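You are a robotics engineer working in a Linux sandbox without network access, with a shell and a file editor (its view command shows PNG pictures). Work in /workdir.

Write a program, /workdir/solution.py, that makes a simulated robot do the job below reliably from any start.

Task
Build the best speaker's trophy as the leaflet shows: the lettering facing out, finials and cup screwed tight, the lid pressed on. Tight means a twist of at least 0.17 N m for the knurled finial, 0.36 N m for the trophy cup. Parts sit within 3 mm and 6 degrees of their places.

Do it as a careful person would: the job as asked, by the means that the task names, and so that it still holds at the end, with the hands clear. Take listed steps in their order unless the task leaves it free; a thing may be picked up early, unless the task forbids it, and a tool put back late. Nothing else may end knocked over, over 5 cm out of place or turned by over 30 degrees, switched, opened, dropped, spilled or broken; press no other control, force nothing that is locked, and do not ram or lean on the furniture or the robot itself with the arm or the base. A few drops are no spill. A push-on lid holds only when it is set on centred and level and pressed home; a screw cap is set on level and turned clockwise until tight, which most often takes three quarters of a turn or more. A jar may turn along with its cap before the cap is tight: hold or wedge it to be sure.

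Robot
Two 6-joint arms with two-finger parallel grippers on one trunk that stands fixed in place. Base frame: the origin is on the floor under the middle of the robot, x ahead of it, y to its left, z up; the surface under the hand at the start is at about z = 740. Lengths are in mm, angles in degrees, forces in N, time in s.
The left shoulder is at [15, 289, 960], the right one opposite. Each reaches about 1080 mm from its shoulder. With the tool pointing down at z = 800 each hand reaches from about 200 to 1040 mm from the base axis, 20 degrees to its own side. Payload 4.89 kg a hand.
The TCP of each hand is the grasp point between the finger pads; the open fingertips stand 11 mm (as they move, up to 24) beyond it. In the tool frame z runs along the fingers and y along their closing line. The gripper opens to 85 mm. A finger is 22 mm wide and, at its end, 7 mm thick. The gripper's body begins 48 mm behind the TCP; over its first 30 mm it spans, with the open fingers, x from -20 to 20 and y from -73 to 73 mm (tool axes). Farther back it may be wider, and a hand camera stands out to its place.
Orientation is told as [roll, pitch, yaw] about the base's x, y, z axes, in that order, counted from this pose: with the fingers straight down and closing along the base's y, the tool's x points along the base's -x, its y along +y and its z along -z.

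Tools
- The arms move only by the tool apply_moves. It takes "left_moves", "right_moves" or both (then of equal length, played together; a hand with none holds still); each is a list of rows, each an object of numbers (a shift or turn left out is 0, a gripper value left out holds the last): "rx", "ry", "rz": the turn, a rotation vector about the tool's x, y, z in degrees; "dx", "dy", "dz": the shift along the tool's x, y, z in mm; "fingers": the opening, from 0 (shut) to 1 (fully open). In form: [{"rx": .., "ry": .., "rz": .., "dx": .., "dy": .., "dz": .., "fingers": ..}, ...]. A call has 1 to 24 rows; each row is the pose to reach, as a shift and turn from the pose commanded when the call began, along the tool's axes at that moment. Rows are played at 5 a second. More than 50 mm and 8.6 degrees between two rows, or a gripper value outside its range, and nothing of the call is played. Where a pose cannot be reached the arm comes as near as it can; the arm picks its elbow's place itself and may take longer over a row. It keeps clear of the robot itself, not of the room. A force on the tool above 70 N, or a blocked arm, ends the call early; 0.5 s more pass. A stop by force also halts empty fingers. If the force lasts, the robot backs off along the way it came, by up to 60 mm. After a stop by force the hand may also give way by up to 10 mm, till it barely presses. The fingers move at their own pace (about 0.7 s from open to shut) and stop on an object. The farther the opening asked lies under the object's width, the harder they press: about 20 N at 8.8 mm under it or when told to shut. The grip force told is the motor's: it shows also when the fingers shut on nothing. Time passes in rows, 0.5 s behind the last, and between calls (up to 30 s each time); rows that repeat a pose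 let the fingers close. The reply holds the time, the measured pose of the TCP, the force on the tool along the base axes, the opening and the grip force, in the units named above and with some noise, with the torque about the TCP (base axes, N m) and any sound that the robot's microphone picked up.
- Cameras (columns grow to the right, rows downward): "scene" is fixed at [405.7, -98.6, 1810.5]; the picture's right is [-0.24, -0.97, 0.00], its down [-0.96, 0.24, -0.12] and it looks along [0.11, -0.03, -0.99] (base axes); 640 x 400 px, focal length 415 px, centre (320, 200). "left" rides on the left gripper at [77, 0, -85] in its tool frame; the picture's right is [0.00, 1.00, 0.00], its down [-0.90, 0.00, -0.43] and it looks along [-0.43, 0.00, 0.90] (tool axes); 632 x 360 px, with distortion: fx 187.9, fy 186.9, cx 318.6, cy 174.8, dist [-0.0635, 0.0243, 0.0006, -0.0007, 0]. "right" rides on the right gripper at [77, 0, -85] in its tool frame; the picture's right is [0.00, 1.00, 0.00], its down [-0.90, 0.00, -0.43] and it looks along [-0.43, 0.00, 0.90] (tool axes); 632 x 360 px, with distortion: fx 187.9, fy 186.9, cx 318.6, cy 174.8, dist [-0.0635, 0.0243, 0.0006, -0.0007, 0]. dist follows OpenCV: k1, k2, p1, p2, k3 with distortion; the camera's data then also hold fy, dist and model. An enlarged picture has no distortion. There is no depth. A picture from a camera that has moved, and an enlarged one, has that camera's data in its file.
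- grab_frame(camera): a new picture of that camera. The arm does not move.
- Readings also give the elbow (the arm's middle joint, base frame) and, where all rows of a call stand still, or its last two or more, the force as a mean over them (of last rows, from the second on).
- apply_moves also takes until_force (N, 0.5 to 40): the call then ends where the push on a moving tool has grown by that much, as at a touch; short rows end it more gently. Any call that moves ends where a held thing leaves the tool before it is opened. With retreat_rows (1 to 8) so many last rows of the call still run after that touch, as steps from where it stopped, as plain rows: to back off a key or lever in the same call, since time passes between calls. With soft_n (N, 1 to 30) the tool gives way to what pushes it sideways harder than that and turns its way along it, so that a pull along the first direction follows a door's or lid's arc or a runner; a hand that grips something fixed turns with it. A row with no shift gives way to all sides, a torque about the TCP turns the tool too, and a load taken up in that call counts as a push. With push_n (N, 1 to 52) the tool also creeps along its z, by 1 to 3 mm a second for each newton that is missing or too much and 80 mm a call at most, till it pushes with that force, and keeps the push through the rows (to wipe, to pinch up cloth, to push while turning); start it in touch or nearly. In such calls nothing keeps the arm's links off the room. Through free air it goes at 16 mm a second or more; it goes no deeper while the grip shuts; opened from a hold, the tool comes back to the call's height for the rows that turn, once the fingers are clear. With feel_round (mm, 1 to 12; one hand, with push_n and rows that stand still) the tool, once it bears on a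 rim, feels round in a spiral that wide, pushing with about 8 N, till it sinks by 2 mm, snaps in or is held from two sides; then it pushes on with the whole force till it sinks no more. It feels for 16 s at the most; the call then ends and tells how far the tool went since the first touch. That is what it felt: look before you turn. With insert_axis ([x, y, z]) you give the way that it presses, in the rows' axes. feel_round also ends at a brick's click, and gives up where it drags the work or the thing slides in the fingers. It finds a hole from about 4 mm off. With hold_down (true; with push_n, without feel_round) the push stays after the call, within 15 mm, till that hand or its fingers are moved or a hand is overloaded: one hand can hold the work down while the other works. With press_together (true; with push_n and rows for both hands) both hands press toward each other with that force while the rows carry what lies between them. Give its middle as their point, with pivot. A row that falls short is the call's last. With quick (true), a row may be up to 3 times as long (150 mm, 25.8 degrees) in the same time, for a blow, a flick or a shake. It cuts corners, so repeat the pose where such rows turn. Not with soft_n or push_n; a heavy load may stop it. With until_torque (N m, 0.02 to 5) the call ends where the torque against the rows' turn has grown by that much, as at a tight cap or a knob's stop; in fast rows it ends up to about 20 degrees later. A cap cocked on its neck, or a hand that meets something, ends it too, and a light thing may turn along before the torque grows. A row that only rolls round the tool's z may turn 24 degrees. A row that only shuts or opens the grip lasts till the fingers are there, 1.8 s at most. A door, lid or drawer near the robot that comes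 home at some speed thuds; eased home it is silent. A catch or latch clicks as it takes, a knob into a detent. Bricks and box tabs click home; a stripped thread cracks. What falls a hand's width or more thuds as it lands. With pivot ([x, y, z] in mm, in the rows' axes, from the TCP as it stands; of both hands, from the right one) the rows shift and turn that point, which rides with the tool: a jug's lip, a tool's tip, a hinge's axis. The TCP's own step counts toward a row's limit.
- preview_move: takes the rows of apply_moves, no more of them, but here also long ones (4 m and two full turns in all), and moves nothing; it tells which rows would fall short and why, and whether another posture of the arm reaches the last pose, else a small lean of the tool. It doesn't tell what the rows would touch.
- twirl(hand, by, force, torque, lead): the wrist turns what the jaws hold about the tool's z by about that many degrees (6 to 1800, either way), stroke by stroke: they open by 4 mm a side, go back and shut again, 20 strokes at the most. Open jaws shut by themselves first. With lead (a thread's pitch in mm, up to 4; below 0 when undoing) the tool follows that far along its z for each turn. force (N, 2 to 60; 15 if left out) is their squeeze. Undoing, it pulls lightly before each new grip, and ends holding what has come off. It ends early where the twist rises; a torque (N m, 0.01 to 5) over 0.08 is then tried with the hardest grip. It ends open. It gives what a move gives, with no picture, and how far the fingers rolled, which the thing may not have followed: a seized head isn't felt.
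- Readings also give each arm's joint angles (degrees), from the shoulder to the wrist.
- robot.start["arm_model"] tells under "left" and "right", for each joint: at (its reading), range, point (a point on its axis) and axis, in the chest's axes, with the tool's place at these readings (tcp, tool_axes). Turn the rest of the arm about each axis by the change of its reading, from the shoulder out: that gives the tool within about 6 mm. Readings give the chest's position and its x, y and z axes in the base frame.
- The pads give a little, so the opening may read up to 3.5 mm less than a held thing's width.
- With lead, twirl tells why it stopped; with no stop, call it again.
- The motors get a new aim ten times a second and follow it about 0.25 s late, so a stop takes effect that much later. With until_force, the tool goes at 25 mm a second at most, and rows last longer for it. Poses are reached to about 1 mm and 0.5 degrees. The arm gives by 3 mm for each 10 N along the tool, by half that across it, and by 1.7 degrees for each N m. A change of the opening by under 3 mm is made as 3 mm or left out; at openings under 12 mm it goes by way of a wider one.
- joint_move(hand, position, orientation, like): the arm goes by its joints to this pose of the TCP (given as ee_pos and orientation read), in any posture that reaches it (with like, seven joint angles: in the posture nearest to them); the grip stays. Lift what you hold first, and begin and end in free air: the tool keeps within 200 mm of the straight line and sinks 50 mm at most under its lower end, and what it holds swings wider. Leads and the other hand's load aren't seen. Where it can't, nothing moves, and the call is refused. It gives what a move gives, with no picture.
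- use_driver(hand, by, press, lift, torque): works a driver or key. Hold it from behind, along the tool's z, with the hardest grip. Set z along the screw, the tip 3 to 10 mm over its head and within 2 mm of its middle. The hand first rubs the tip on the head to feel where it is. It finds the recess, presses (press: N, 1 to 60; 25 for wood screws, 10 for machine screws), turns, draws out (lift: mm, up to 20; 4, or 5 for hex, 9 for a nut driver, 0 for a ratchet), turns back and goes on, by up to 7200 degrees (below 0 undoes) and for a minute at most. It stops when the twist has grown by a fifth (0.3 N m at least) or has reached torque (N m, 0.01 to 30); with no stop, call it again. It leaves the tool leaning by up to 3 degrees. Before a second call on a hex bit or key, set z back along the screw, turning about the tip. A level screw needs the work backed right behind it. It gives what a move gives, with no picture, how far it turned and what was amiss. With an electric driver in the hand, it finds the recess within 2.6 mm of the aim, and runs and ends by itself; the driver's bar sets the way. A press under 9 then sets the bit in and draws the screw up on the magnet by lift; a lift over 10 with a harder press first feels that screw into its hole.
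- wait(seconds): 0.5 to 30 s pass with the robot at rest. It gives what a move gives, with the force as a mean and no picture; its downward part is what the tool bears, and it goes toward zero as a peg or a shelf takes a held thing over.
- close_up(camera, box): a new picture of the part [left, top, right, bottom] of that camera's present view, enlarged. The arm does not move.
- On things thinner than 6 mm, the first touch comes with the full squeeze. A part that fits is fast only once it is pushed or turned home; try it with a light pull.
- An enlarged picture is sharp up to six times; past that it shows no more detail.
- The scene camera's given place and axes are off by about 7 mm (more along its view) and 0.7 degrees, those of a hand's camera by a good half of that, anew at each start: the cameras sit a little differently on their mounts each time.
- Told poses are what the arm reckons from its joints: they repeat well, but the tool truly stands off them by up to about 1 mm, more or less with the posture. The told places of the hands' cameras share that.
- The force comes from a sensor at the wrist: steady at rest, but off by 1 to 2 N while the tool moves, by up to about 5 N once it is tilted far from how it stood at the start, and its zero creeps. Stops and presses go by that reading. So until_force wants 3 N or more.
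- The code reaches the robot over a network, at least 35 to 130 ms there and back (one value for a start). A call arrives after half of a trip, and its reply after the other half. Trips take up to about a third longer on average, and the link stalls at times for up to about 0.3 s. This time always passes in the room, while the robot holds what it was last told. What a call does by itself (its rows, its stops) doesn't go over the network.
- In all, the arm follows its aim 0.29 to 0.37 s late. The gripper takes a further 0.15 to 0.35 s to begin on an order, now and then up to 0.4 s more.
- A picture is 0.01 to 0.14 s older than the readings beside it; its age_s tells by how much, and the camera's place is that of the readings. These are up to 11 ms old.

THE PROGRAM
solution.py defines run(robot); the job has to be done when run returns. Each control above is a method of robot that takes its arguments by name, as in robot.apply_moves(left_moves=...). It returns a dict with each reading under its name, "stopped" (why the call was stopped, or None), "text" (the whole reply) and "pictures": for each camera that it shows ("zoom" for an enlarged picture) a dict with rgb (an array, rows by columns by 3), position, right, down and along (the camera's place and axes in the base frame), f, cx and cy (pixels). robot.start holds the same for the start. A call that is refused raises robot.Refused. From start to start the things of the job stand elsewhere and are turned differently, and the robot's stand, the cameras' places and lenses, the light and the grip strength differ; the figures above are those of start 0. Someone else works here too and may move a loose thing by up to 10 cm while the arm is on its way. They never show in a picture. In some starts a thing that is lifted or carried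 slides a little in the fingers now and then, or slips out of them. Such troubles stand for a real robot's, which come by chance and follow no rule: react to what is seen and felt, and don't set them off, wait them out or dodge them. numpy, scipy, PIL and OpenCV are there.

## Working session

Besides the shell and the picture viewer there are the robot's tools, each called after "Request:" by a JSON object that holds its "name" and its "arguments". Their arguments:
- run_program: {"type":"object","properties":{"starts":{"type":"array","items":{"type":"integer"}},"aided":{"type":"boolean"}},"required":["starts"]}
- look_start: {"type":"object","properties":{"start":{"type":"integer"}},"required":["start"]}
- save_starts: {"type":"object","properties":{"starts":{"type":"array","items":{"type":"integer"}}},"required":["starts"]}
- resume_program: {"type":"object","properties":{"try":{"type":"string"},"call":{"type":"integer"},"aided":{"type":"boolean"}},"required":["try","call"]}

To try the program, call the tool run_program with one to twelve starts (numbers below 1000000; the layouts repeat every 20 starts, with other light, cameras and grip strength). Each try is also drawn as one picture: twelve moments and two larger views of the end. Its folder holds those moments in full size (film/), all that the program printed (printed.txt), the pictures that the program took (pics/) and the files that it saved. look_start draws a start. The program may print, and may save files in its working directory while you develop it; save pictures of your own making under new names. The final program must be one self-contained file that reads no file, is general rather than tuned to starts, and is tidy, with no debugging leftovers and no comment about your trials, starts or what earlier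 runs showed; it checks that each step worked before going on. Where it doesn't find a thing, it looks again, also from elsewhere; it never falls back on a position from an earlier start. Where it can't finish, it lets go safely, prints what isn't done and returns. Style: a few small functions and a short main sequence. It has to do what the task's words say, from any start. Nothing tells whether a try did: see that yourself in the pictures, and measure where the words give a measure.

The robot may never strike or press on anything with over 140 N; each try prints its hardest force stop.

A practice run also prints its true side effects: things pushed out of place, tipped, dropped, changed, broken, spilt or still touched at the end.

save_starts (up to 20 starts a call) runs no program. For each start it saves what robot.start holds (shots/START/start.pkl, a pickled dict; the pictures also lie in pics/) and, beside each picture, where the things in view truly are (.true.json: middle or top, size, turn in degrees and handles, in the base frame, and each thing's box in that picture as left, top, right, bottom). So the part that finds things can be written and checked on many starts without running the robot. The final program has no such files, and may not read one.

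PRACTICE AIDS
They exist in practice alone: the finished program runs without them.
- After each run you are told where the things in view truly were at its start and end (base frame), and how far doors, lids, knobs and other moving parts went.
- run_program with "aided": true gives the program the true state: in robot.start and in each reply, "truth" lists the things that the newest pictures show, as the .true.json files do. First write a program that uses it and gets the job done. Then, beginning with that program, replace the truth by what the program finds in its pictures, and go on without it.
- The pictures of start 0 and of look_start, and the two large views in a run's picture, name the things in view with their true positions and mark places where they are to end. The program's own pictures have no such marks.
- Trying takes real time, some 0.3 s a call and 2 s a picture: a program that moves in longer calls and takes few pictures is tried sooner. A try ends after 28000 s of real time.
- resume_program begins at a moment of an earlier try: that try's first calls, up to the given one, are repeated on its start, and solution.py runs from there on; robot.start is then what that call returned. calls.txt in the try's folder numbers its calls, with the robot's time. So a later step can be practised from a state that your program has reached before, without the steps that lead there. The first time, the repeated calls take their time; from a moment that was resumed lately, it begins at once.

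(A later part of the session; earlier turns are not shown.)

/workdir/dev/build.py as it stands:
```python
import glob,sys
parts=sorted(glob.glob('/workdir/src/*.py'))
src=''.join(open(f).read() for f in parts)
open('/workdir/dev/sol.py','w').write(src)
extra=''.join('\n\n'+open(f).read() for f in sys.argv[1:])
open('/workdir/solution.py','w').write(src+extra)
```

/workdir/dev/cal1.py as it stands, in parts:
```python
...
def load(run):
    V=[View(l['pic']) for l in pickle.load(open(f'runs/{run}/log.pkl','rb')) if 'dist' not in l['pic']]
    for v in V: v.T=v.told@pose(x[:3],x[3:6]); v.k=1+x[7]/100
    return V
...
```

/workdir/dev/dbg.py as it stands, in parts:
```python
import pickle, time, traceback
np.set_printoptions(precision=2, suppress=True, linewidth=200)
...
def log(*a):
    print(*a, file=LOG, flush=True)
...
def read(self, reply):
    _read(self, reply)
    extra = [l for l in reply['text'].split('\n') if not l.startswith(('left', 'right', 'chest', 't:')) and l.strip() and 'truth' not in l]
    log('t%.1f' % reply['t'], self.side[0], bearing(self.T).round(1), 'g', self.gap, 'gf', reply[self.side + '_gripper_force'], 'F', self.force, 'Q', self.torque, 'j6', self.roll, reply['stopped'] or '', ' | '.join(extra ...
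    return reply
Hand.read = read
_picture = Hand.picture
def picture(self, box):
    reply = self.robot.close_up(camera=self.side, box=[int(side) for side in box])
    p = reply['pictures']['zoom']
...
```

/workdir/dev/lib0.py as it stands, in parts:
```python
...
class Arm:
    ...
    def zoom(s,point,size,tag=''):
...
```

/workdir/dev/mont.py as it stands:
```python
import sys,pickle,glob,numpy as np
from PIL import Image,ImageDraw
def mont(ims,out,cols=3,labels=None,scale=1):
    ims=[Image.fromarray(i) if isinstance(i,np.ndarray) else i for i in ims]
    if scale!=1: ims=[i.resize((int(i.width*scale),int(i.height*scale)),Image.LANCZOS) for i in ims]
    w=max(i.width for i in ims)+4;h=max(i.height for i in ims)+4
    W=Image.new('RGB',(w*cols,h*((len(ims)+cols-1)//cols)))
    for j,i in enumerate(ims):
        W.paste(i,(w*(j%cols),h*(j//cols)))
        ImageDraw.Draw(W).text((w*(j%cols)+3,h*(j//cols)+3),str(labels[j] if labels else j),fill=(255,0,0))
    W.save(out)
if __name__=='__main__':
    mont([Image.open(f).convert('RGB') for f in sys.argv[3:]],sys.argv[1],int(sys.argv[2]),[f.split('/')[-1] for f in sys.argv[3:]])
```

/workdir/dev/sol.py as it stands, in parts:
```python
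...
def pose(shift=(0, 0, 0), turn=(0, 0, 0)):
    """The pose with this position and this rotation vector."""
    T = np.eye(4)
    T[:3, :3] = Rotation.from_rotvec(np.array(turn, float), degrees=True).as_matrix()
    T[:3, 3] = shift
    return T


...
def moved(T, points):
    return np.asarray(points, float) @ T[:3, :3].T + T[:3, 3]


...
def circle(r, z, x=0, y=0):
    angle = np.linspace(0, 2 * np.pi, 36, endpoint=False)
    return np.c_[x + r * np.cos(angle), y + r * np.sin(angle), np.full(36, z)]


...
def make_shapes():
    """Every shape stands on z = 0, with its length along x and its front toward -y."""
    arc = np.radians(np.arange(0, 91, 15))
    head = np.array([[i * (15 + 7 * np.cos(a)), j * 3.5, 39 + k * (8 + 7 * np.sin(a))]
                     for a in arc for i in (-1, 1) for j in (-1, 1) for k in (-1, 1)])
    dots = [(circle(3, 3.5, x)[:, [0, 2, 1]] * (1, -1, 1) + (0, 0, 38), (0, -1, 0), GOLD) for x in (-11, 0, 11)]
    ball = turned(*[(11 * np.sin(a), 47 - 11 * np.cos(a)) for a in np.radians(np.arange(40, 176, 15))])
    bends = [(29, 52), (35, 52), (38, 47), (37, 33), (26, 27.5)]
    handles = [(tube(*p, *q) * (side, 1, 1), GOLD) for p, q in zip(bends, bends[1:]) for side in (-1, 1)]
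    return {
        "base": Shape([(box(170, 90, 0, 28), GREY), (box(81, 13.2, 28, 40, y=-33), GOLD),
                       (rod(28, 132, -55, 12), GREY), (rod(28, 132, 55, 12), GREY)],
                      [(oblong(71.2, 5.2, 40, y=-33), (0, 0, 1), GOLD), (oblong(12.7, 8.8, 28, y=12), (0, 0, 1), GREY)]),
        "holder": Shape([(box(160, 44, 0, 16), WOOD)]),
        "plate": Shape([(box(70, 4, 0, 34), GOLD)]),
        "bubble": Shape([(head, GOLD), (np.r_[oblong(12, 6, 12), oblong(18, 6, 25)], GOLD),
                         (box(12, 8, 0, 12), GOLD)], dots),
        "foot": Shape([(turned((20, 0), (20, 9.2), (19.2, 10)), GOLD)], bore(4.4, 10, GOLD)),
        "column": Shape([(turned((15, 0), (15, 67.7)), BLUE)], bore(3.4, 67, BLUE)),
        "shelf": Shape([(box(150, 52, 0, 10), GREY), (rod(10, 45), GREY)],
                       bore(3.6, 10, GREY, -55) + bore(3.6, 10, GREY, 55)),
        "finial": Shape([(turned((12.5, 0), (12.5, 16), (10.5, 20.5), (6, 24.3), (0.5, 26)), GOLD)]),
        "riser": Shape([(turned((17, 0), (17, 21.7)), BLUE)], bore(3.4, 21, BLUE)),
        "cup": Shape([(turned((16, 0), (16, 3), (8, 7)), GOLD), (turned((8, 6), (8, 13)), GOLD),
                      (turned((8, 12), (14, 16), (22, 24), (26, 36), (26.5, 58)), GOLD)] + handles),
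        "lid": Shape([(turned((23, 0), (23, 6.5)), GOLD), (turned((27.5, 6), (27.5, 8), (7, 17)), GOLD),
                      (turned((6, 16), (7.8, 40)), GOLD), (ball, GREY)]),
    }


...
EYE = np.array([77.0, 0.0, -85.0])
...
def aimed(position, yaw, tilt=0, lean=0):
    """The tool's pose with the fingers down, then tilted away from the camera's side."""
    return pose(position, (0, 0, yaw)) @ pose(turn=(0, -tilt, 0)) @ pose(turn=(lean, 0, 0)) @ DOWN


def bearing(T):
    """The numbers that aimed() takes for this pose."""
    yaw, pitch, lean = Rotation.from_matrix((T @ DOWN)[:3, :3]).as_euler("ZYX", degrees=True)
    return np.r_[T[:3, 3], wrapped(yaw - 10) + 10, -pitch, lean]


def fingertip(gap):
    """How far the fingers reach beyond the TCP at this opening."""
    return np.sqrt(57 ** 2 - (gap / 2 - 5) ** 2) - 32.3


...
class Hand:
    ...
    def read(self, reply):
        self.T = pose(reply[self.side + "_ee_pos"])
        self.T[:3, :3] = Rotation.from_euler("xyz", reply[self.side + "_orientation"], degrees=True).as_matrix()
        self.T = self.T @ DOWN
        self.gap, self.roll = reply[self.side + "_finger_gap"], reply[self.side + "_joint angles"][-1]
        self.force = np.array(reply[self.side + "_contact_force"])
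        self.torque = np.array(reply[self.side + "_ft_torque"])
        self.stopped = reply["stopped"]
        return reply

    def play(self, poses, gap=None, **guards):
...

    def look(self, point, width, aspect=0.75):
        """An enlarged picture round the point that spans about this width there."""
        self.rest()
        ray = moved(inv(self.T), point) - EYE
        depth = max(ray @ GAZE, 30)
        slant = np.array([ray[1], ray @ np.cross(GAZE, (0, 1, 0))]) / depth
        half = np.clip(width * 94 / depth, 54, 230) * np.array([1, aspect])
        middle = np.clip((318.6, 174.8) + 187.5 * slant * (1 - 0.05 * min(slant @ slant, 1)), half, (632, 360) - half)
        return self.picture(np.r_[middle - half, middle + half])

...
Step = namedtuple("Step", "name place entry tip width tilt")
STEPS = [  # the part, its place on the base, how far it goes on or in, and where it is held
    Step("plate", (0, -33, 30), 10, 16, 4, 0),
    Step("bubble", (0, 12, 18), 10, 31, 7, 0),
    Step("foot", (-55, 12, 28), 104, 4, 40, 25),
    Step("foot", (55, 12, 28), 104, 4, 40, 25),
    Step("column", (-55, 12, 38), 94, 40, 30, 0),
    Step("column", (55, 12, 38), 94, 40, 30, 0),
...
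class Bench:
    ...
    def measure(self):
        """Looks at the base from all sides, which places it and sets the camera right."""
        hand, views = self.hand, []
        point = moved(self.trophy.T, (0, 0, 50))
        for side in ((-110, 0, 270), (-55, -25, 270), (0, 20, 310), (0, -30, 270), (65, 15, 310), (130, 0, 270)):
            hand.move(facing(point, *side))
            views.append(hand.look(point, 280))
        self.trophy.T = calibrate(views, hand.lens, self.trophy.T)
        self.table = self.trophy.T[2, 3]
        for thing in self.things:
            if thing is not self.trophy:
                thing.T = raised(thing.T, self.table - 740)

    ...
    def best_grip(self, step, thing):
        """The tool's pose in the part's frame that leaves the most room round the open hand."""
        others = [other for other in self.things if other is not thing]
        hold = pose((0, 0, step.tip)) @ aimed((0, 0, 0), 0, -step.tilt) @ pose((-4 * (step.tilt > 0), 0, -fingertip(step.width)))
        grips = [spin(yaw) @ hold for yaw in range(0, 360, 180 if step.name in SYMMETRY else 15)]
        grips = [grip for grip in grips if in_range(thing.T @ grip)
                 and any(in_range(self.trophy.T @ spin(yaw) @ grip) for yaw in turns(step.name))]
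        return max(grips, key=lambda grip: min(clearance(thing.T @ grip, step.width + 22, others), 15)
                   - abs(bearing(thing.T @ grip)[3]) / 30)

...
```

View /workdir/runs/008_start20/film.png

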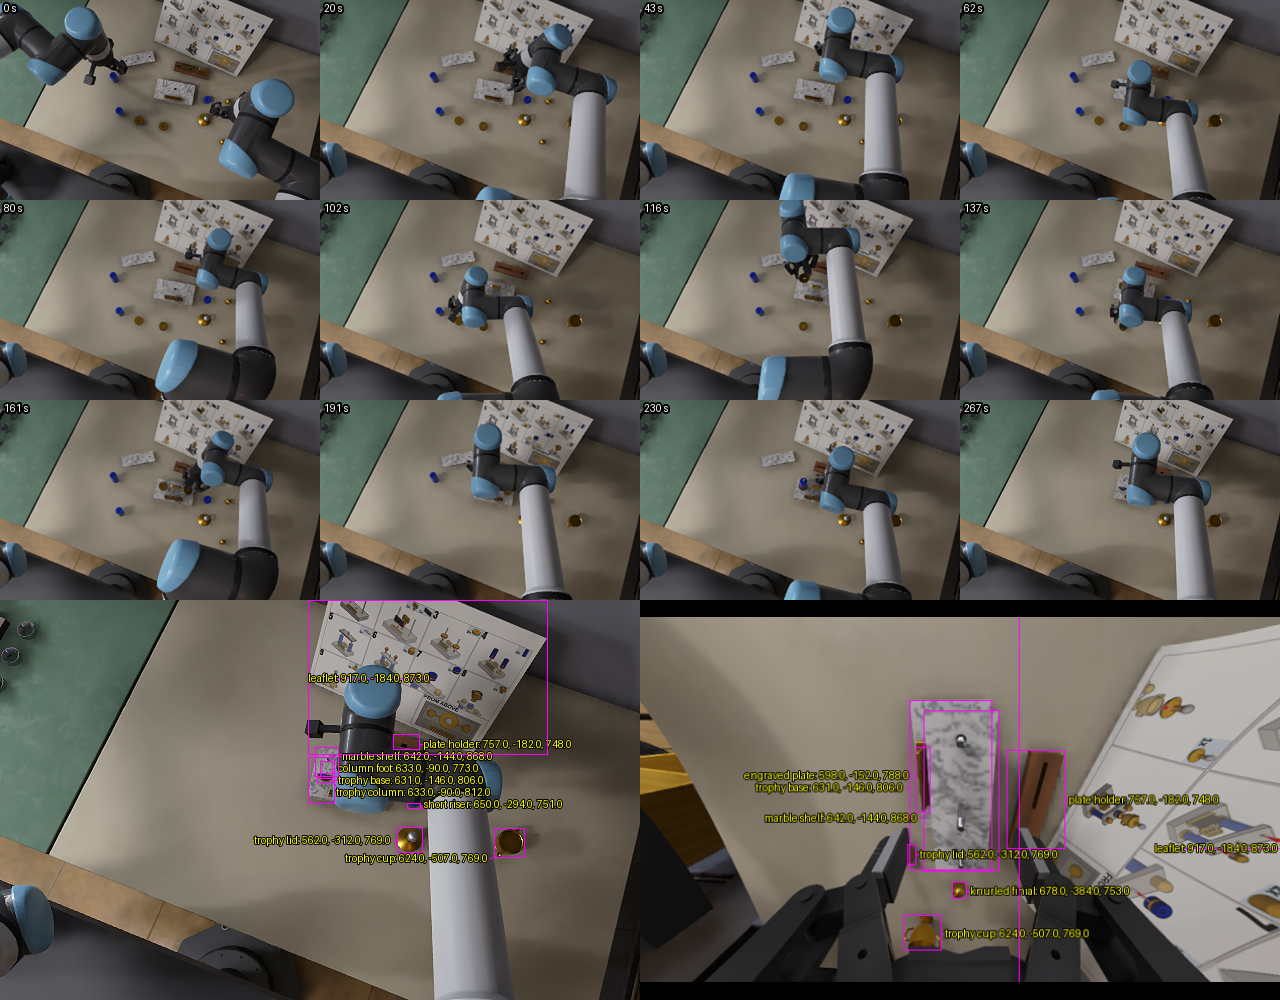

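```bash
cd /workdir && sed -n '33,42p;54,62p;76,81p;98,102p' runs/008_start20/log.txt | cut -c1-150; sed -n 102p runs/008_start20/log.txt | cut -c100-700;  cd runs/008_start20 && python3 ../../dev/mont.py ../../tmp/a.png 3 n002* n003* n005* n006* n011* n012* n014* n015* n021*
```

```text
  # n002_trophy_base.jpg score 0.85 at [ 630.17 -147.81  740.4 ] delta [ 0.77 -0.57  0.    0.01  0.03  0.03]
t61.9 r [ 598.  -153.   830.1  -80.3    0.1    0. ] g 4.1 gf 27.8 F [-0.1  0.  -0.1] Q [-0.01 -0.01  0.  ] j6 93.8  
  # n003_held_plate.jpg score 0.80 at [ 597.38 -152.09  791.68] delta [-0.91 -0.45  1.86  0.1   0.16 -0.23]
t63.4 r [ 598.6 -154.1  822.8  -80.3    0.1    0. ] g 4.1 gf 28.2 F [-0.2  0.  -0.1] Q [ 0.01 -0.02  0.  ] j6 93.7  
t65.6 r [ 598.6 -153.9  814.1  -80.3    0.1    0. ] g 4.1 gf 27.9 F [0.1 0.  0.1] Q [0.01 0.01 0.  ] j6 93.7  
t67.4 r [ 598.5 -154.3  811.3  -79.8    0.2    0. ] g 4.1 gf 27.7 F [0.4 0.4 0.9] Q [0.08 0.06 0.  ] j6 93.2 stopped in row 6 (right hand): the force 
  # seated 2.4827090833557577
t68.8 r [ 598.5 -154.3  811.3  -79.8    0.2    0. ] g 18.0 gf 0.0 F [-0.5  0.   0.3] Q [ 0.01 -0.09  0.  ] j6 93.2  
t69.9 r [ 598.4 -154.3  811.3  -79.8    0.2    0. ] g 18.0 gf 0.1 F [-0.2  0.1  0.2] Q [ 0.   -0.04  0.  ] j6 93.2  
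t71.3 r [ 598.7 -154.2  861.5  -79.8    0.2    0. ] g 18.0 gf 0.0 F [-0.1 -0.6 -0.7] Q [ 0.09 -0.01 -0.01] j6 93.2  
  # n005_trophy_base.jpg score 0.77 at [ 630.18 -147.58  740.38] delta [-0.23  0.05 -0.03  0.03  0.01  0.04]
t90.3 r [ 642.1 -145.3  834.   -79.8    0.2   -0.1] g 8.1 gf 32.1 F [-0.1 -0.1  0. ] Q [0.03 0.   0.  ] j6 93.2  
  # n006_held_bubble.jpg score 0.49 at [ 641.76 -145.62  773.55] delta [-0.18 -0.3  -4.53  0.13  1.62  0.09]
t91.8 r [ 641.9 -144.1  832.9  -79.9    1.5   -0.3] g 8.1 gf 32.0 F [ 0.5 -0.2  0. ] Q [ 0.05 -0.05  0.  ] j6 93.8  
t93.5 r [ 642.  -143.9  831.6  -79.8    1.5   -0.3] g 8.1 gf 32.2 F [-0.3 -0.2  0.9] Q [ 0.05 -0.08 -0.01] j6 93.8 stopped in row 5 (right hand): the 
  # blocked 12.784038716715713
t94.9 r [ 642.  -143.9  831.6  -79.8    1.5   -0.3] g 20.9 gf 0.0 F [-0.1 -0.2  0.2] Q [ 0.03 -0.01  0.  ] j6 93.8  
t96.0 r [ 642.  -143.9  831.6  -79.8    1.5   -0.3] g 20.9 gf 0.0 F [-0.2 -0.4  0.4] Q [ 0.07 -0.03 -0.01] j6 93.8  
t97.4 r [ 642.2 -144.1  881.7  -79.9    1.5   -0.2] g 20.9 gf 0.0 F [ 0.2 -0.2 -0.5] Q [ 0.03  0.03 -0.02] j6 93.8  
  # n009_held_foot.jpg score 0.86 at [633.13 -92.45 879.84] delta [-0.76 -0.11 -2.08 -1.29 -0.39 -0.  ]
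t119.7 r [644.3 -80.2 902.6  39.9 -26.    0.1] g 38.3 gf 31.6 F [-1.2 -0.3  1.3] Q [ 0.12 -0.21  0.05] j6 -16.6  
t122.0 r [643.8 -80.3 894.8  40.1 -26.1  -0.2] g 38.3 gf 30.9 F [-1.3 -0.6  1. ] Q [ 0.16 -0.2   0.03] j6 -16.6  
t126.8 r [643.6 -80.7 799.9  40.1 -26.1  -0.2] g 38.3 gf 31.4 F [-0.7  0.1  1.1] Q [ 0.09 -0.18  0.06] j6 -16.7  
t128.9 r [643.8 -80.6 794.6  40.1 -26.2  -0.2] g 38.3 gf 31.1 F [-1.1 -0.1  2.8] Q [ 0.08 -0.16  0.05] j6 -16.7 stopped in row 7 (right hand): the for
  # seated -0.5907624601185262
  # n012_held_foot.jpg score 0.89 at [ 652.92 -199.41  881.72] delta [-0.41 -0.91 -0.73 -0.55 -0.32  0.  ]
t153.6 r [ 664.7 -202.8  902.1  -20.6  -25.5    0.1] g 40.0 gf 32.2 F [-0.6  0.5  1. ] Q [-0.06 -0.14  0.04] j6 22.2  
t156.0 r [ 665.  -203.7  892.6  -20.6  -25.5    0.1] g 40.0 gf 31.4 F [-0.4  0.2  1.2] Q [-0.03 -0.13  0.01] j6 22.1  
t160.8 r [ 665.  -203.3  798.4  -20.6  -25.5    0.1] g 40.0 gf 31.3 F [-0.4  0.1  0.9] Q [ 0.   -0.11  0.  ] j6 22.2  
t162.6 r [ 665.6 -203.7  794.5  -20.3  -25.2    0. ] g 40.0 gf 31.7 F [ 0.  -0.5  1. ] Q [ 0.08 -0.06 -0.04] j6 22.0 stopped in row 7 (right hand): th
06 -0.04] j6 22.0 stopped in row 7 (right hand): the force on the tool passed its limit at 70 N (the readings are from after the stop); the commanded pose is now the measured one stops so far: 1, the hardest at 70 N | stopped in row 7 (right hand): the force on the tool passed its limit at 70 N (the readings are from after the stop); the commanded pose is now the measured one
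```

View /workdir/tmp/a.png

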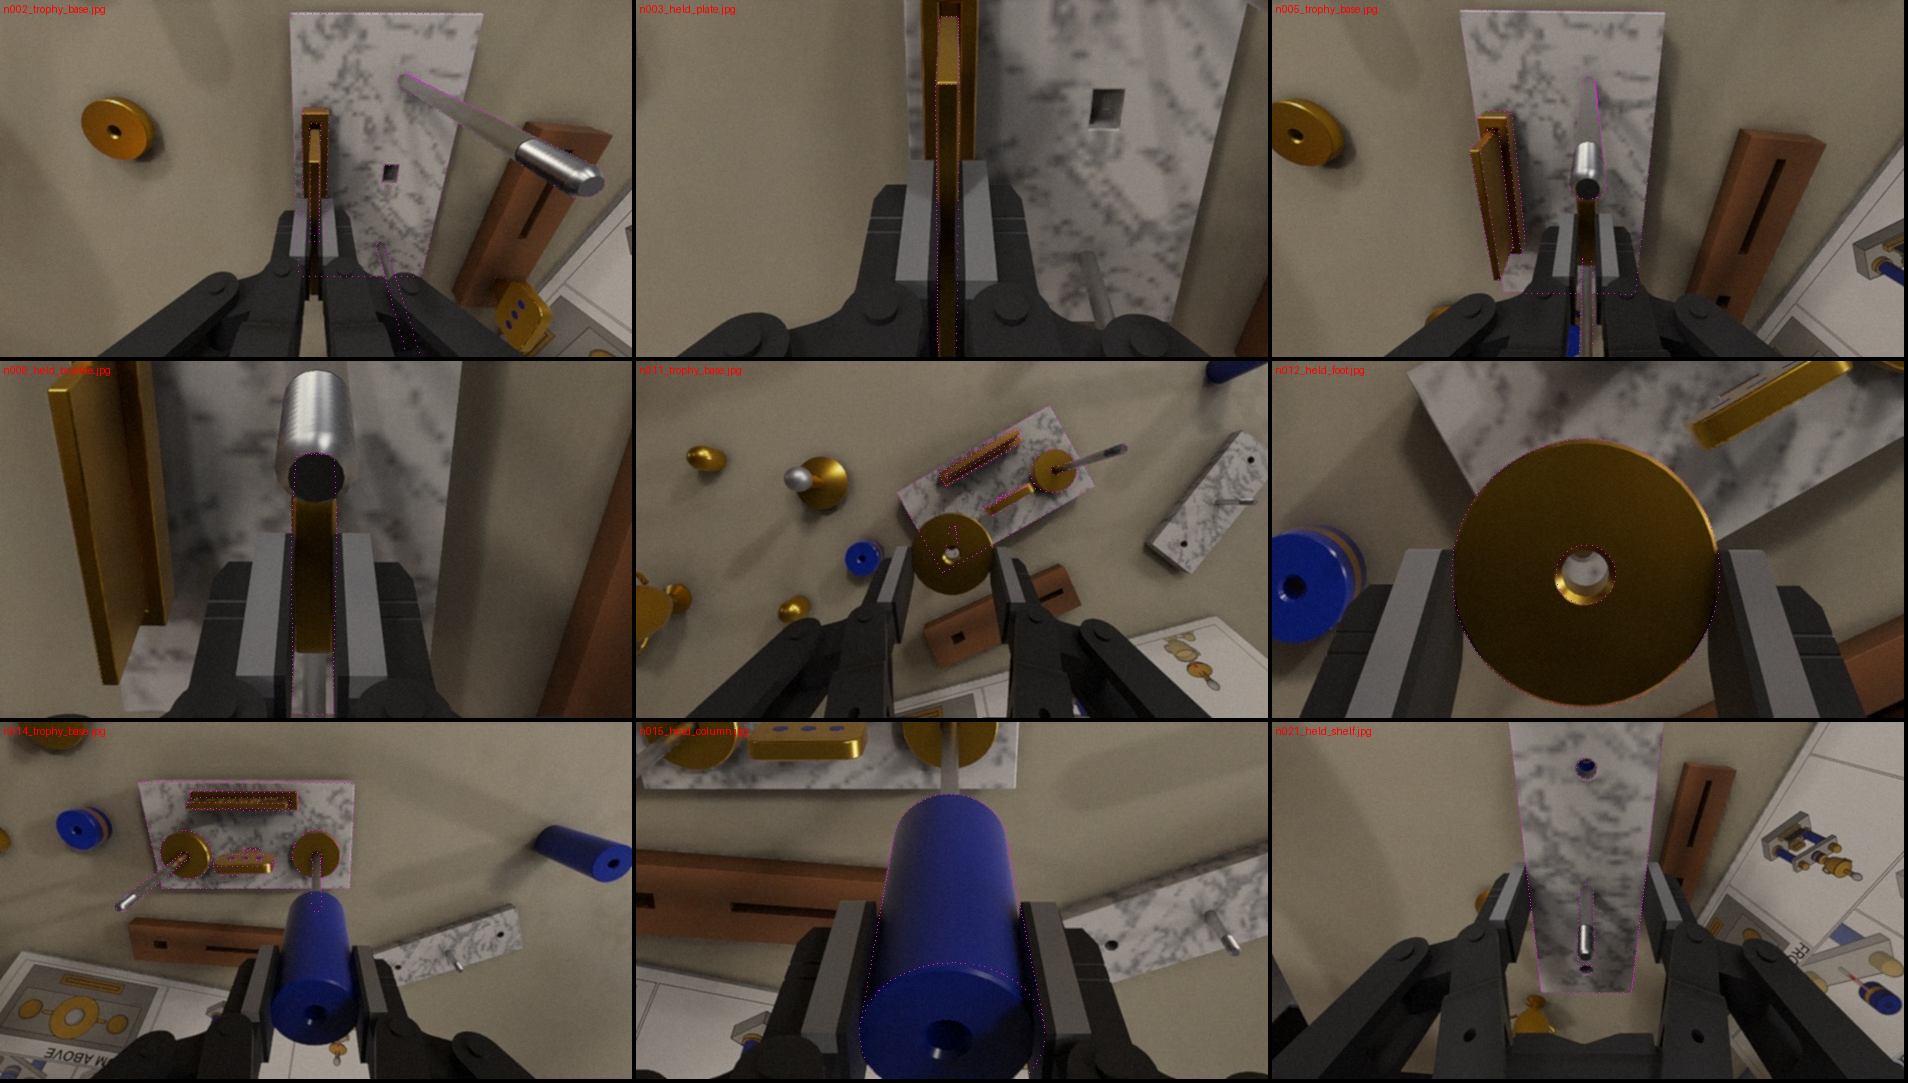

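```bash
cd /workdir && cat > dev/held.py <<'EOF'
import sys,pickle,glob
from sol import *
np.set_printoptions(precision=1,suppress=True,linewidth=200)
P=pickle.load(open(sys.argv[1]+'/pics.pkl','rb'))
for p in P:
    if p['gap']<60 and p['truth']:
        c=sorted([(norm(np.array(t['centre'])-p['T'][:3,3]),i) for i,t in enumerate(p['truth']) if t['name'] not in('trophy base','leaflet')])
        t=p['truth'][c[0][1]]
        print(p['n'],p['t'],p['gap'],t['name'],'rel',np.array(t['centre'])-p['T'][:3,3],'tool',moved(inv(p['T']),t['centre']),'tilt',t['tilt'],t['foot_top_z'],p['pic']['f'],p['pic']['cx'],p['pic']['cy'])
EOF
PYTHONPATH=dev python3 dev/held.py runs/008_start20; sed -n '44,53p' runs/008_start20/log.txt | cut -c1-120; python3 -c "
from PIL import Image;import glob
print([Image.open(f).size for f in sorted(glob.glob('/workdir/runs/008_start20/pics/*zoom.png'))][:12])"
```

```text
t74.5 r [ 760.7 -233.3  842.6  -85.1   -0.    -0.1] g 28.7 gf 0.2 F [ 0.  -0.4  0.7] Q [0.06 0.01 0.01] j6 89.3  
t75.7 r [ 760.8 -233.3  842.7  -85.1   -0.     0. ] g 28.7 gf 0.0 F [ 0.  -0.6  0.6] Q [0.08 0.   0.  ] j6 89.3  
  # n004_sight_bubble.jpg score 0.91 at [ 760.52 -232.75  744.38] delta [ 0.71 -0.55 -0.02  0.    0.   -0.37]
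t77.5 r [ 760.6 -232.4  832.8  -85.6   -0.    -0.1] g 28.7 gf 0.0 F [ 0.1 -0.2  0.1] Q [0.03 0.02 0.01] j6 89.9  
t79.9 r [ 760.8 -232.5  800.5  -85.1   -0.    -0.1] g 28.7 gf 0.2 F [-0.4 -0.2  0.5] Q [ 0.05 -0.05  0.  ] j6 89.4  
t81.5 r [ 760.8 -232.5  800.4  -85.1   -0.    -0.1] g 8.1 gf 32.0 F [ 0.2 -0.3  0.1] Q [0.05 0.02 0.  ] j6 89.4  
t82.7 r [ 760.8 -232.5  800.4  -85.1   -0.    -0.1] g 8.1 gf 31.9 F [0.1 0.1 0.5] Q [0.01 0.02 0.  ] j6 89.4  
t84.3 r [ 760.5 -232.5  820.5  -85.1   -0.    -0.1] g 8.1 gf 32.0 F [-0.2 -0.4 -0.8] Q [ 0.06 -0.03 -0.02] j6 89.4  
t87.7 r [ 642.1 -145.2  833.9  -79.8    0.2    0. ] g 8.1 gf 32.2 F [ 0.2 -0.2 -0.1] Q [0.03 0.04 0.  ] j6 93.2  
t88.8 r [ 642.1 -145.3  834.1  -79.8    0.2   -0.1] g 8.1 gf 31.9 F [ 0.1 -0.1 -0.3] Q [0.02 0.02 0.  ] j6 93.2  
[(632, 357), (632, 357), (632, 357), (632, 357), (632, 357), (632, 357), (632, 357), (632, 357), (632, 357), (632, 357), (632, 357), (632, 357)]Traceback (most recent call last):
  File "/workdir/dev/held.py", line 2, in <module>
    from sol import *
  File "/workdir/dev/sol.py", line 10, in <module>
    import cv2
ModuleNotFoundError: No module named 'cv2'
```

```bash
cd /workdir && python3 dev/held.py runs/008_start20; python3 - <<'EOF'
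import pickle
P=pickle.load(open('/workdir/runs/008_start20/pics.pkl','rb'))
for p in P[:5]: print(p['pic'])
EOF
cd runs/008_start20/pics && python3 ../../../dev/mont.py ../../../tmp/a.png 2 $(ls *zoom.png | head -4)
```

```text
10 None 25.5 engraved plate rel [ -0.3  -0.1 -61.9] tool [ 0.  -0.4 61.9] tilt 0 [744.0, 778.0] 604.4 319.3 156.7
11 None 4.1 engraved plate rel [  0.    2.  -23.1] tool [ 2.   0.3 23.1] tilt 0 [790.0, 824.0] 270.1 316.3 159.8
12 None 4.1 engraved plate rel [  0.    2.  -23.1] tool [ 2.   0.3 23.1] tilt 0 [790.0, 824.0] 564.1 315.7 79.0
13 None 28.7 speech bubble rel [  0.2   1.3 -71.7] tool [ 1.3  0.3 71.7] tilt 0 [744.0, 798.0] 711.2 316.1 176.0
14 None 8.1 speech bubble rel [ -0.1   0.3 -48.1] tool [ 0.5  0.  48.1] tilt 1 [758.0, 813.0] 295.4 316.4 171.1
15 None 8.1 speech bubble rel [ -0.1   0.3 -48. ] tool [ 0.5  0.  48. ] tilt 1 [758.0, 813.0] 671.8 317.9 75.4
17 None 38.3 column foot rel [-10.7  -9.2 -21.9] tool [ 3.6 -0.3 25.8] tilt 3 [879.0, 891.0] 252.2 315.5 146.6
18 None 38.3 column foot rel [-10.7  -9.2 -21.9] tool [ 3.6 -0.3 25.8] tilt 3 [879.0, 891.0] 815.2 318.5 60.5
20 None 40.0 column foot rel [-12.9   5.3 -20.4] tool [ 4.3  0.5 24.3] tilt 0 [882.0, 892.0] 252.2 317.6 147.8
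21 None 40.0 column foot rel [-12.9   5.3 -20.3] tool [ 4.3  0.5 24.2] tilt 0 [882.0, 892.0] 816.3 318.5 64.9
22 None 53.6 trophy column rel [  0.2   0.1 -78.9] tool [-0.2 -0.2 78.9] tilt 0 [740.0, 808.0] 680.8 319.7 183.8
23 None 29.9 trophy column rel [  0.4   0.4 -30.3] tool [-0.5  0.2 30.3] tilt 0 [882.0, 950.0] 310.2 317.3 177.8
24 None 29.9 trophy column rel [  0.4   0.4 -30.3] tool [-0.5  0.2 30.3] tilt 0 [882.0, 950.0] 614.4 315.9 89.0
25 None 51.9 trophy column rel [ -0.8   0.2 -79.4] tool [ 0.7 -0.4 79.4] tilt 0 [740.0, 808.0] 680.8 319.7 187.3
26 None 29.9 trophy column rel [ -1.    0.  -29.6] tool [ 1.   0.1 29.6] tilt 0 [882.0, 950.0] 305.7 315.6 180.4
27 None 29.9 trophy column rel [ -1.    0.  -29.6] tool [ 1.   0.1 29.6] tilt 0 [882.0, 950.0] 614.4 317.6 92.2
29 None 51.9 marble shelf rel [ 0.2  0.9 -0.9] tool [0.8 0.4 0.9] tilt 0 [882.0, 927.0] 243.8 316.9 145.8
30 None 51.9 marble shelf rel [ 0.2  0.9 -0.9] tool [0.8 0.4 0.9] tilt 0 [882.0, 927.0] 256.8 316.2 98.6
{'position': array([ 356. , -301. , 1278.1]), 'right': array([8.e-04, 1.e+00, 9.e-04]), 'down': array([ 0.863 , -0.0011,  0.5052]), 'along': array([ 5.052e-01,  3.000e-04, -8.630e-01]), 'f': 299.4, 'cx': 466.1, 'cy': 292.2, 'age_s': 0.109}
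{'position': array([ 356. , -300.9, 1278.1]), 'right': array([8.e-04, 1.e+00, 9.e-04]), 'down': array([ 0.863 , -0.0011,  0.5052]), 'along': array([ 5.052e-01,  3.000e-04, -8.630e-01]), 'f': 298.8, 'cx': 167.0, 'cy': 292.2, 'age_s': 0.089}
{'position': array([ 415.1,   19.9, 1277.1]), 'right': array([ 0.0022,  1.    , -0.0032]), 'down': array([ 8.598e-01, -3.000e-04,  5.105e-01]), 'along': array([ 0.5105, -0.0038, -0.8598]), 'f': 299.4, 'cx': 466.1, 'cy': 292.2, 'age_s': 0.108}
{'position': array([ 415.1,   19.9, 1277.1]), 'right': array([ 0.0022,  1.    , -0.0032]), 'down': array([ 8.598e-01, -3.000e-04,  5.105e-01]), 'along': array([ 0.5105, -0.0038, -0.8598]), 'f': 298.8, 'cx': 167.0, 'cy': 292.2, 'age_s': 0.088}
{'position': array([ 670. ,  -36.8, 1033.7]), 'right': array([ 9.403e-01, -3.403e-01, -6.000e-04]), 'down': array([-0.3071, -0.8494,  0.4291]), 'along': array([-0.1465, -0.4032, -0.9033]), 'f': 446.9, 'cx': 317.1, 'cy': 178.4, 'age_s': 0.112}
```

View /workdir/tmp/a.png

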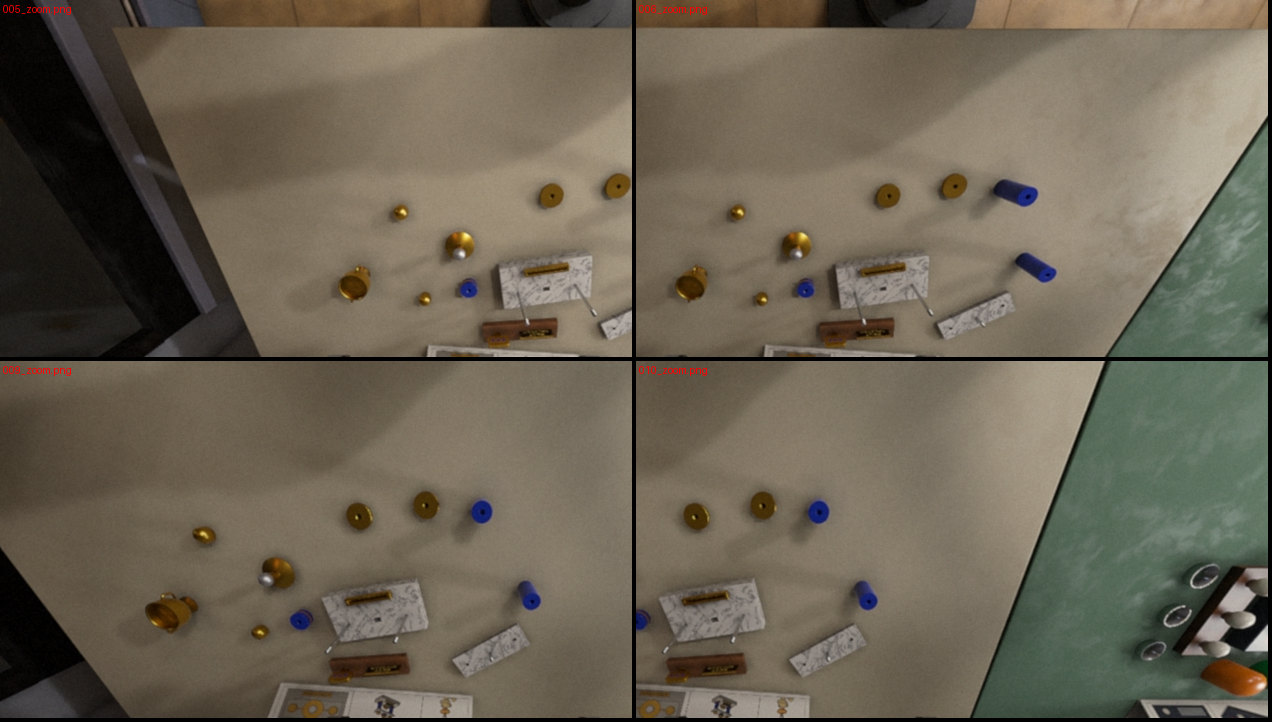

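```bash
cd /workdir && sed -n '63,75p;85,95p' runs/008_start20/log.txt | cut -c1-120; ls runs/008_start20/film; grep -i -E 'thud|sound|click|slid|left the' runs/008_start20/log.txt | cut -c1-300; cat runs/008_start20/printed.txt
```

```text
===== Step(name='foot', place=(-55, 12, 28), entry=104, tip=4, width=40, tilt=25)
t102.1 r [466.4 -48.3 788.7 -16.  -25.2   0.1] g 62.3 gf 0.0 F [-0.8  0.1  1.6] Q [-0.01 -0.2   0.  ] j6 34.8  
t103.2 r [466.4 -48.3 788.9 -16.  -25.2   0.1] g 62.3 gf 0.0 F [-0.3 -0.1  1.5] Q [ 0.02 -0.13 -0.01] j6 34.8  
  # n007_sight_foot.jpg score 0.94 at [454.6  -45.55 740.4 ] delta [-0.17 -0.8  -0.   -0.    0.    0.18]
t105.0 r [466.8 -50.  779.2 -15.7 -24.8   0. ] g 62.3 gf 0.1 F [-0.7  0.   1. ] Q [ 0.   -0.14  0.  ] j6 34.5  
t106.7 r [467.7 -48.3 763.3 -15.7 -24.8   0. ] g 62.3 gf 0.0 F [-0.5 -0.3  1.2] Q [ 0.05 -0.13 -0.01] j6 34.7  
t109.0 r [468.3 -48.5 765.4 -15.7 -24.8   0. ] g 38.3 gf 31.3 F [-1.9 -0.3  7.2] Q [ 0.07 -0.09  0.  ] j6 34.7  
t110.1 r [468.5 -48.4 765.4 -15.7 -24.8   0. ] g 38.3 gf 31.6 F [-1.5 -0.3  8. ] Q [-0.2  -0.08  0.03] j6 34.6  
t111.7 r [467.5 -48.9 783.6 -15.7 -24.7  -0. ] g 38.3 gf 31.2 F [-0.1 -0.4  0.2] Q [ 0.08 -0.04 -0.04] j6 34.7  
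t115.7 r [643.8 -82.8 906.9  40.  -24.9   0.2] g 38.3 gf 31.4 F [-1.1  0.   1.2] Q [ 0.09 -0.2   0.05] j6 -17.1  
t116.8 r [643.7 -82.8 906.9  40.  -24.9   0.3] g 38.3 gf 31.2 F [-1.1 -0.1  1. ] Q [ 0.09 -0.19  0.05] j6 -17.1  
  # n008_trophy_base.jpg score 0.77 at [ 630.5  -146.8   740.39] delta [-0.71  0.45  0.01  0.   -0.   -0.05]
t118.3 r [643.7 -82.8 906.9  40.  -24.9   0.3] g 38.3 gf 31.3 F [-1.3 -0.1  1.4] Q [ 0.11 -0.22  0.06] j6 -17.1  
===== Step(name='foot', place=(55, 12, 28), entry=104, tip=4, width=40, tilt=25)
t136.9 r [ 483.9 -152.7  790.1    7.1  -25.2    0. ] g 62.9 gf 0.1 F [-0.3 -0.1  1.5] Q [ 0.06 -0.12  0.01] j6 7.2  
t138.0 r [ 483.9 -152.7  790.3    7.1  -25.2    0. ] g 62.9 gf 0.2 F [-0.1  0.1  1.5] Q [ 0.04 -0.1   0.03] j6 7.2  
  # n010_sight_foot.jpg score 0.94 at [ 470.81 -154.53  740.42] delta [-0.56 -0.03  0.02 -0.   -0.   -1.22]
t139.6 r [ 483.8 -152.7  778.9    5.9  -25.2    0. ] g 62.9 gf 0.0 F [-0.5  0.2  1.4] Q [ 0.03 -0.16  0.03] j6 8.1  
t141.3 r [ 484.1 -153.4  763.2    5.4  -24.7    0.1] g 62.9 gf 0.1 F [-0.3 -0.2  1.3] Q [ 0.07 -0.11  0.01] j6 8.4  
t143.5 r [ 484.9 -153.3  765.3    5.4  -24.7    0. ] g 40.0 gf 31.9 F [-1.6 -0.5  7.1] Q [ 0.14 -0.13  0.02] j6 8.4  
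t144.6 r [ 485.  -153.3  765.3    5.4  -24.7    0. ] g 40.0 gf 31.6 F [-1.3 -1.3  7.4] Q [ 0.14 -0.16  0.  ] j6 8.4  
t146.2 r [ 483.9 -153.6  783.1    5.4  -24.7    0. ] g 40.0 gf 31.8 F [-0.5 -0.3  0.3] Q [ 0.07 -0.08 -0.02] j6 8.4  
t149.6 r [ 665.9 -203.3  907.3  -20.1  -24.4   -0. ] g 40.0 gf 31.7 F [-0.4  0.3  0.4] Q [-0.02 -0.07  0.02] j6 22.1  
t150.7 r [ 665.9 -203.3  907.4  -20.1  -24.4   -0. ] g 40.0 gf 31.7 F [-0.6  0.5  0.7] Q [-0.05 -0.11  0.02] j6 22.1  
00_0s.png
01_20s.png
02_43s.png
03_62s.png
04_80s.png
05_102s.png
06_116s.png
07_137s.png
08_161s.png
09_191s.png
10_230s.png
11_267s.png
```

```bash
cd /workdir && python3 - <<'EOF'
s=open('src/40_hand.py').read()
s=s.replace('''    def look(self, point, width, aspect=0.75):
        """An enlarged picture round the point that spans about this width there."""''','''    def look(self, point, span):
        """An enlarged picture round the point, about span high there."""''')
s=s.replace("half = np.clip(width * 94 / depth, 54, 230) * np.array([1, aspect])","half = np.clip(span * 94 / depth, 31, 150) * np.array([1.755, 1])")
open('src/40_hand.py','w').write(s)
s=open('src/10_shapes.py').read()
s=s.replace("j * 3.5, 39 + k","j * 4, 39 + k").replace("circle(3, 3.5, x)","circle(3, 4, x)")
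open('src/10_shapes.py','w').write(s)
s=open('src/50_job.py').read()
s=s.replace('Step("plate", (0, -33, 30), 10, 16, 4, 0)','Step("plate", (0, -33, 31), 9, 14, 4, 0)').replace('Step("bubble", (0, 12, 18), 10, 31, 7, 0)','Step("bubble", (0, 12, 16), 12, 24, 8, 0)')
s=s.replace('104, 4, 40, 25','104, 1.3, 40, 25').replace('94, 40, 30','94, 32, 30')
s=s.replace('hand.look(point, 280)','hand.look(point, 200)')
s=s.replace('''        hold = pose((0, 0, step.tip)) @ aimed((0, 0, 0), 0, -step.tilt) @ pose((-4 * (step.tilt > 0), 0, -fingertip(step.width)))
''','''        corner = (step.tilt > 0) * np.array([-5, 11])
        hold = aimed((corner[0], 0, step.tip), 0, -step.tilt) @ pose((-corner[1], 0, -fingertip(step.width)))
''')
open('src/50_job.py','w').write(s)
s=open('dev/dbg.py').read()
a=s.index("    extra = ["); b=s.index("    return reply\nHand.read")
s=s[:a]+'''    extra = [l for l in reply['text'].split('\\n') if not l.startswith(('left', 'right', 'chest', 't:', 'force stops')) and l.strip() and 'truth' not in l and 'stops so far' not in l]
    text = ' | '.join(extra).replace('(right hand): ', '').replace('the force on the tool changed by as much as was asked', 'TOUCH')
    text = re.sub(r'; the commanded pose [^|]*', '', text)
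    CALL[0] += 1
    log('t%.1f' % reply['t'], ' '.join('%.1f' % v for v in bearing(self.T)), 'g%.1f/%.0f' % (self.gap, reply[self.side + '_gripper_force']), 'F', ' '.join('%.1f' % v for v in self.force), 'Q', ' '.join('%.2f' % v for v in self.torque), 'j%.0f' % self.roll, ('!! ' + text[:500]) if text else '')
'''+s[b:]
s=s.replace("import pickle, time, traceback","import pickle, time, traceback, re\nCALL=[0]")
open('dev/dbg.py','w').write(s)
EOF
cd dev && python3 build.py && python3 -c "
from sol import *
np.set_printoptions(precision=2,suppress=True)
corner=np.array([-5,11]); hold = aimed((corner[0], 0, 1.3), 0, -25) @ pose((-corner[1], 0, -fingertip(40)))
print(hold, moved(hold,[[11,0,fingertip(40)],[-11,0,fingertip(40)],EYE]), moved(inv(hold),[[0,0,104],[0,0,70]]))
"
```

```text
[[-0.91  0.   -0.42 14.56]
 [ 0.    1.    0.    0.  ]
 [ 0.42  0.   -0.91 17.22]
 [ 0.    0.    0.    1.  ]] [[ -5.     0.     1.3 ]
 [ 14.94   0.    -8.  ]
 [-19.3    0.   126.79]] [[ 49.87   0.   -72.5 ]
 [ 35.5    0.   -41.69]]
```

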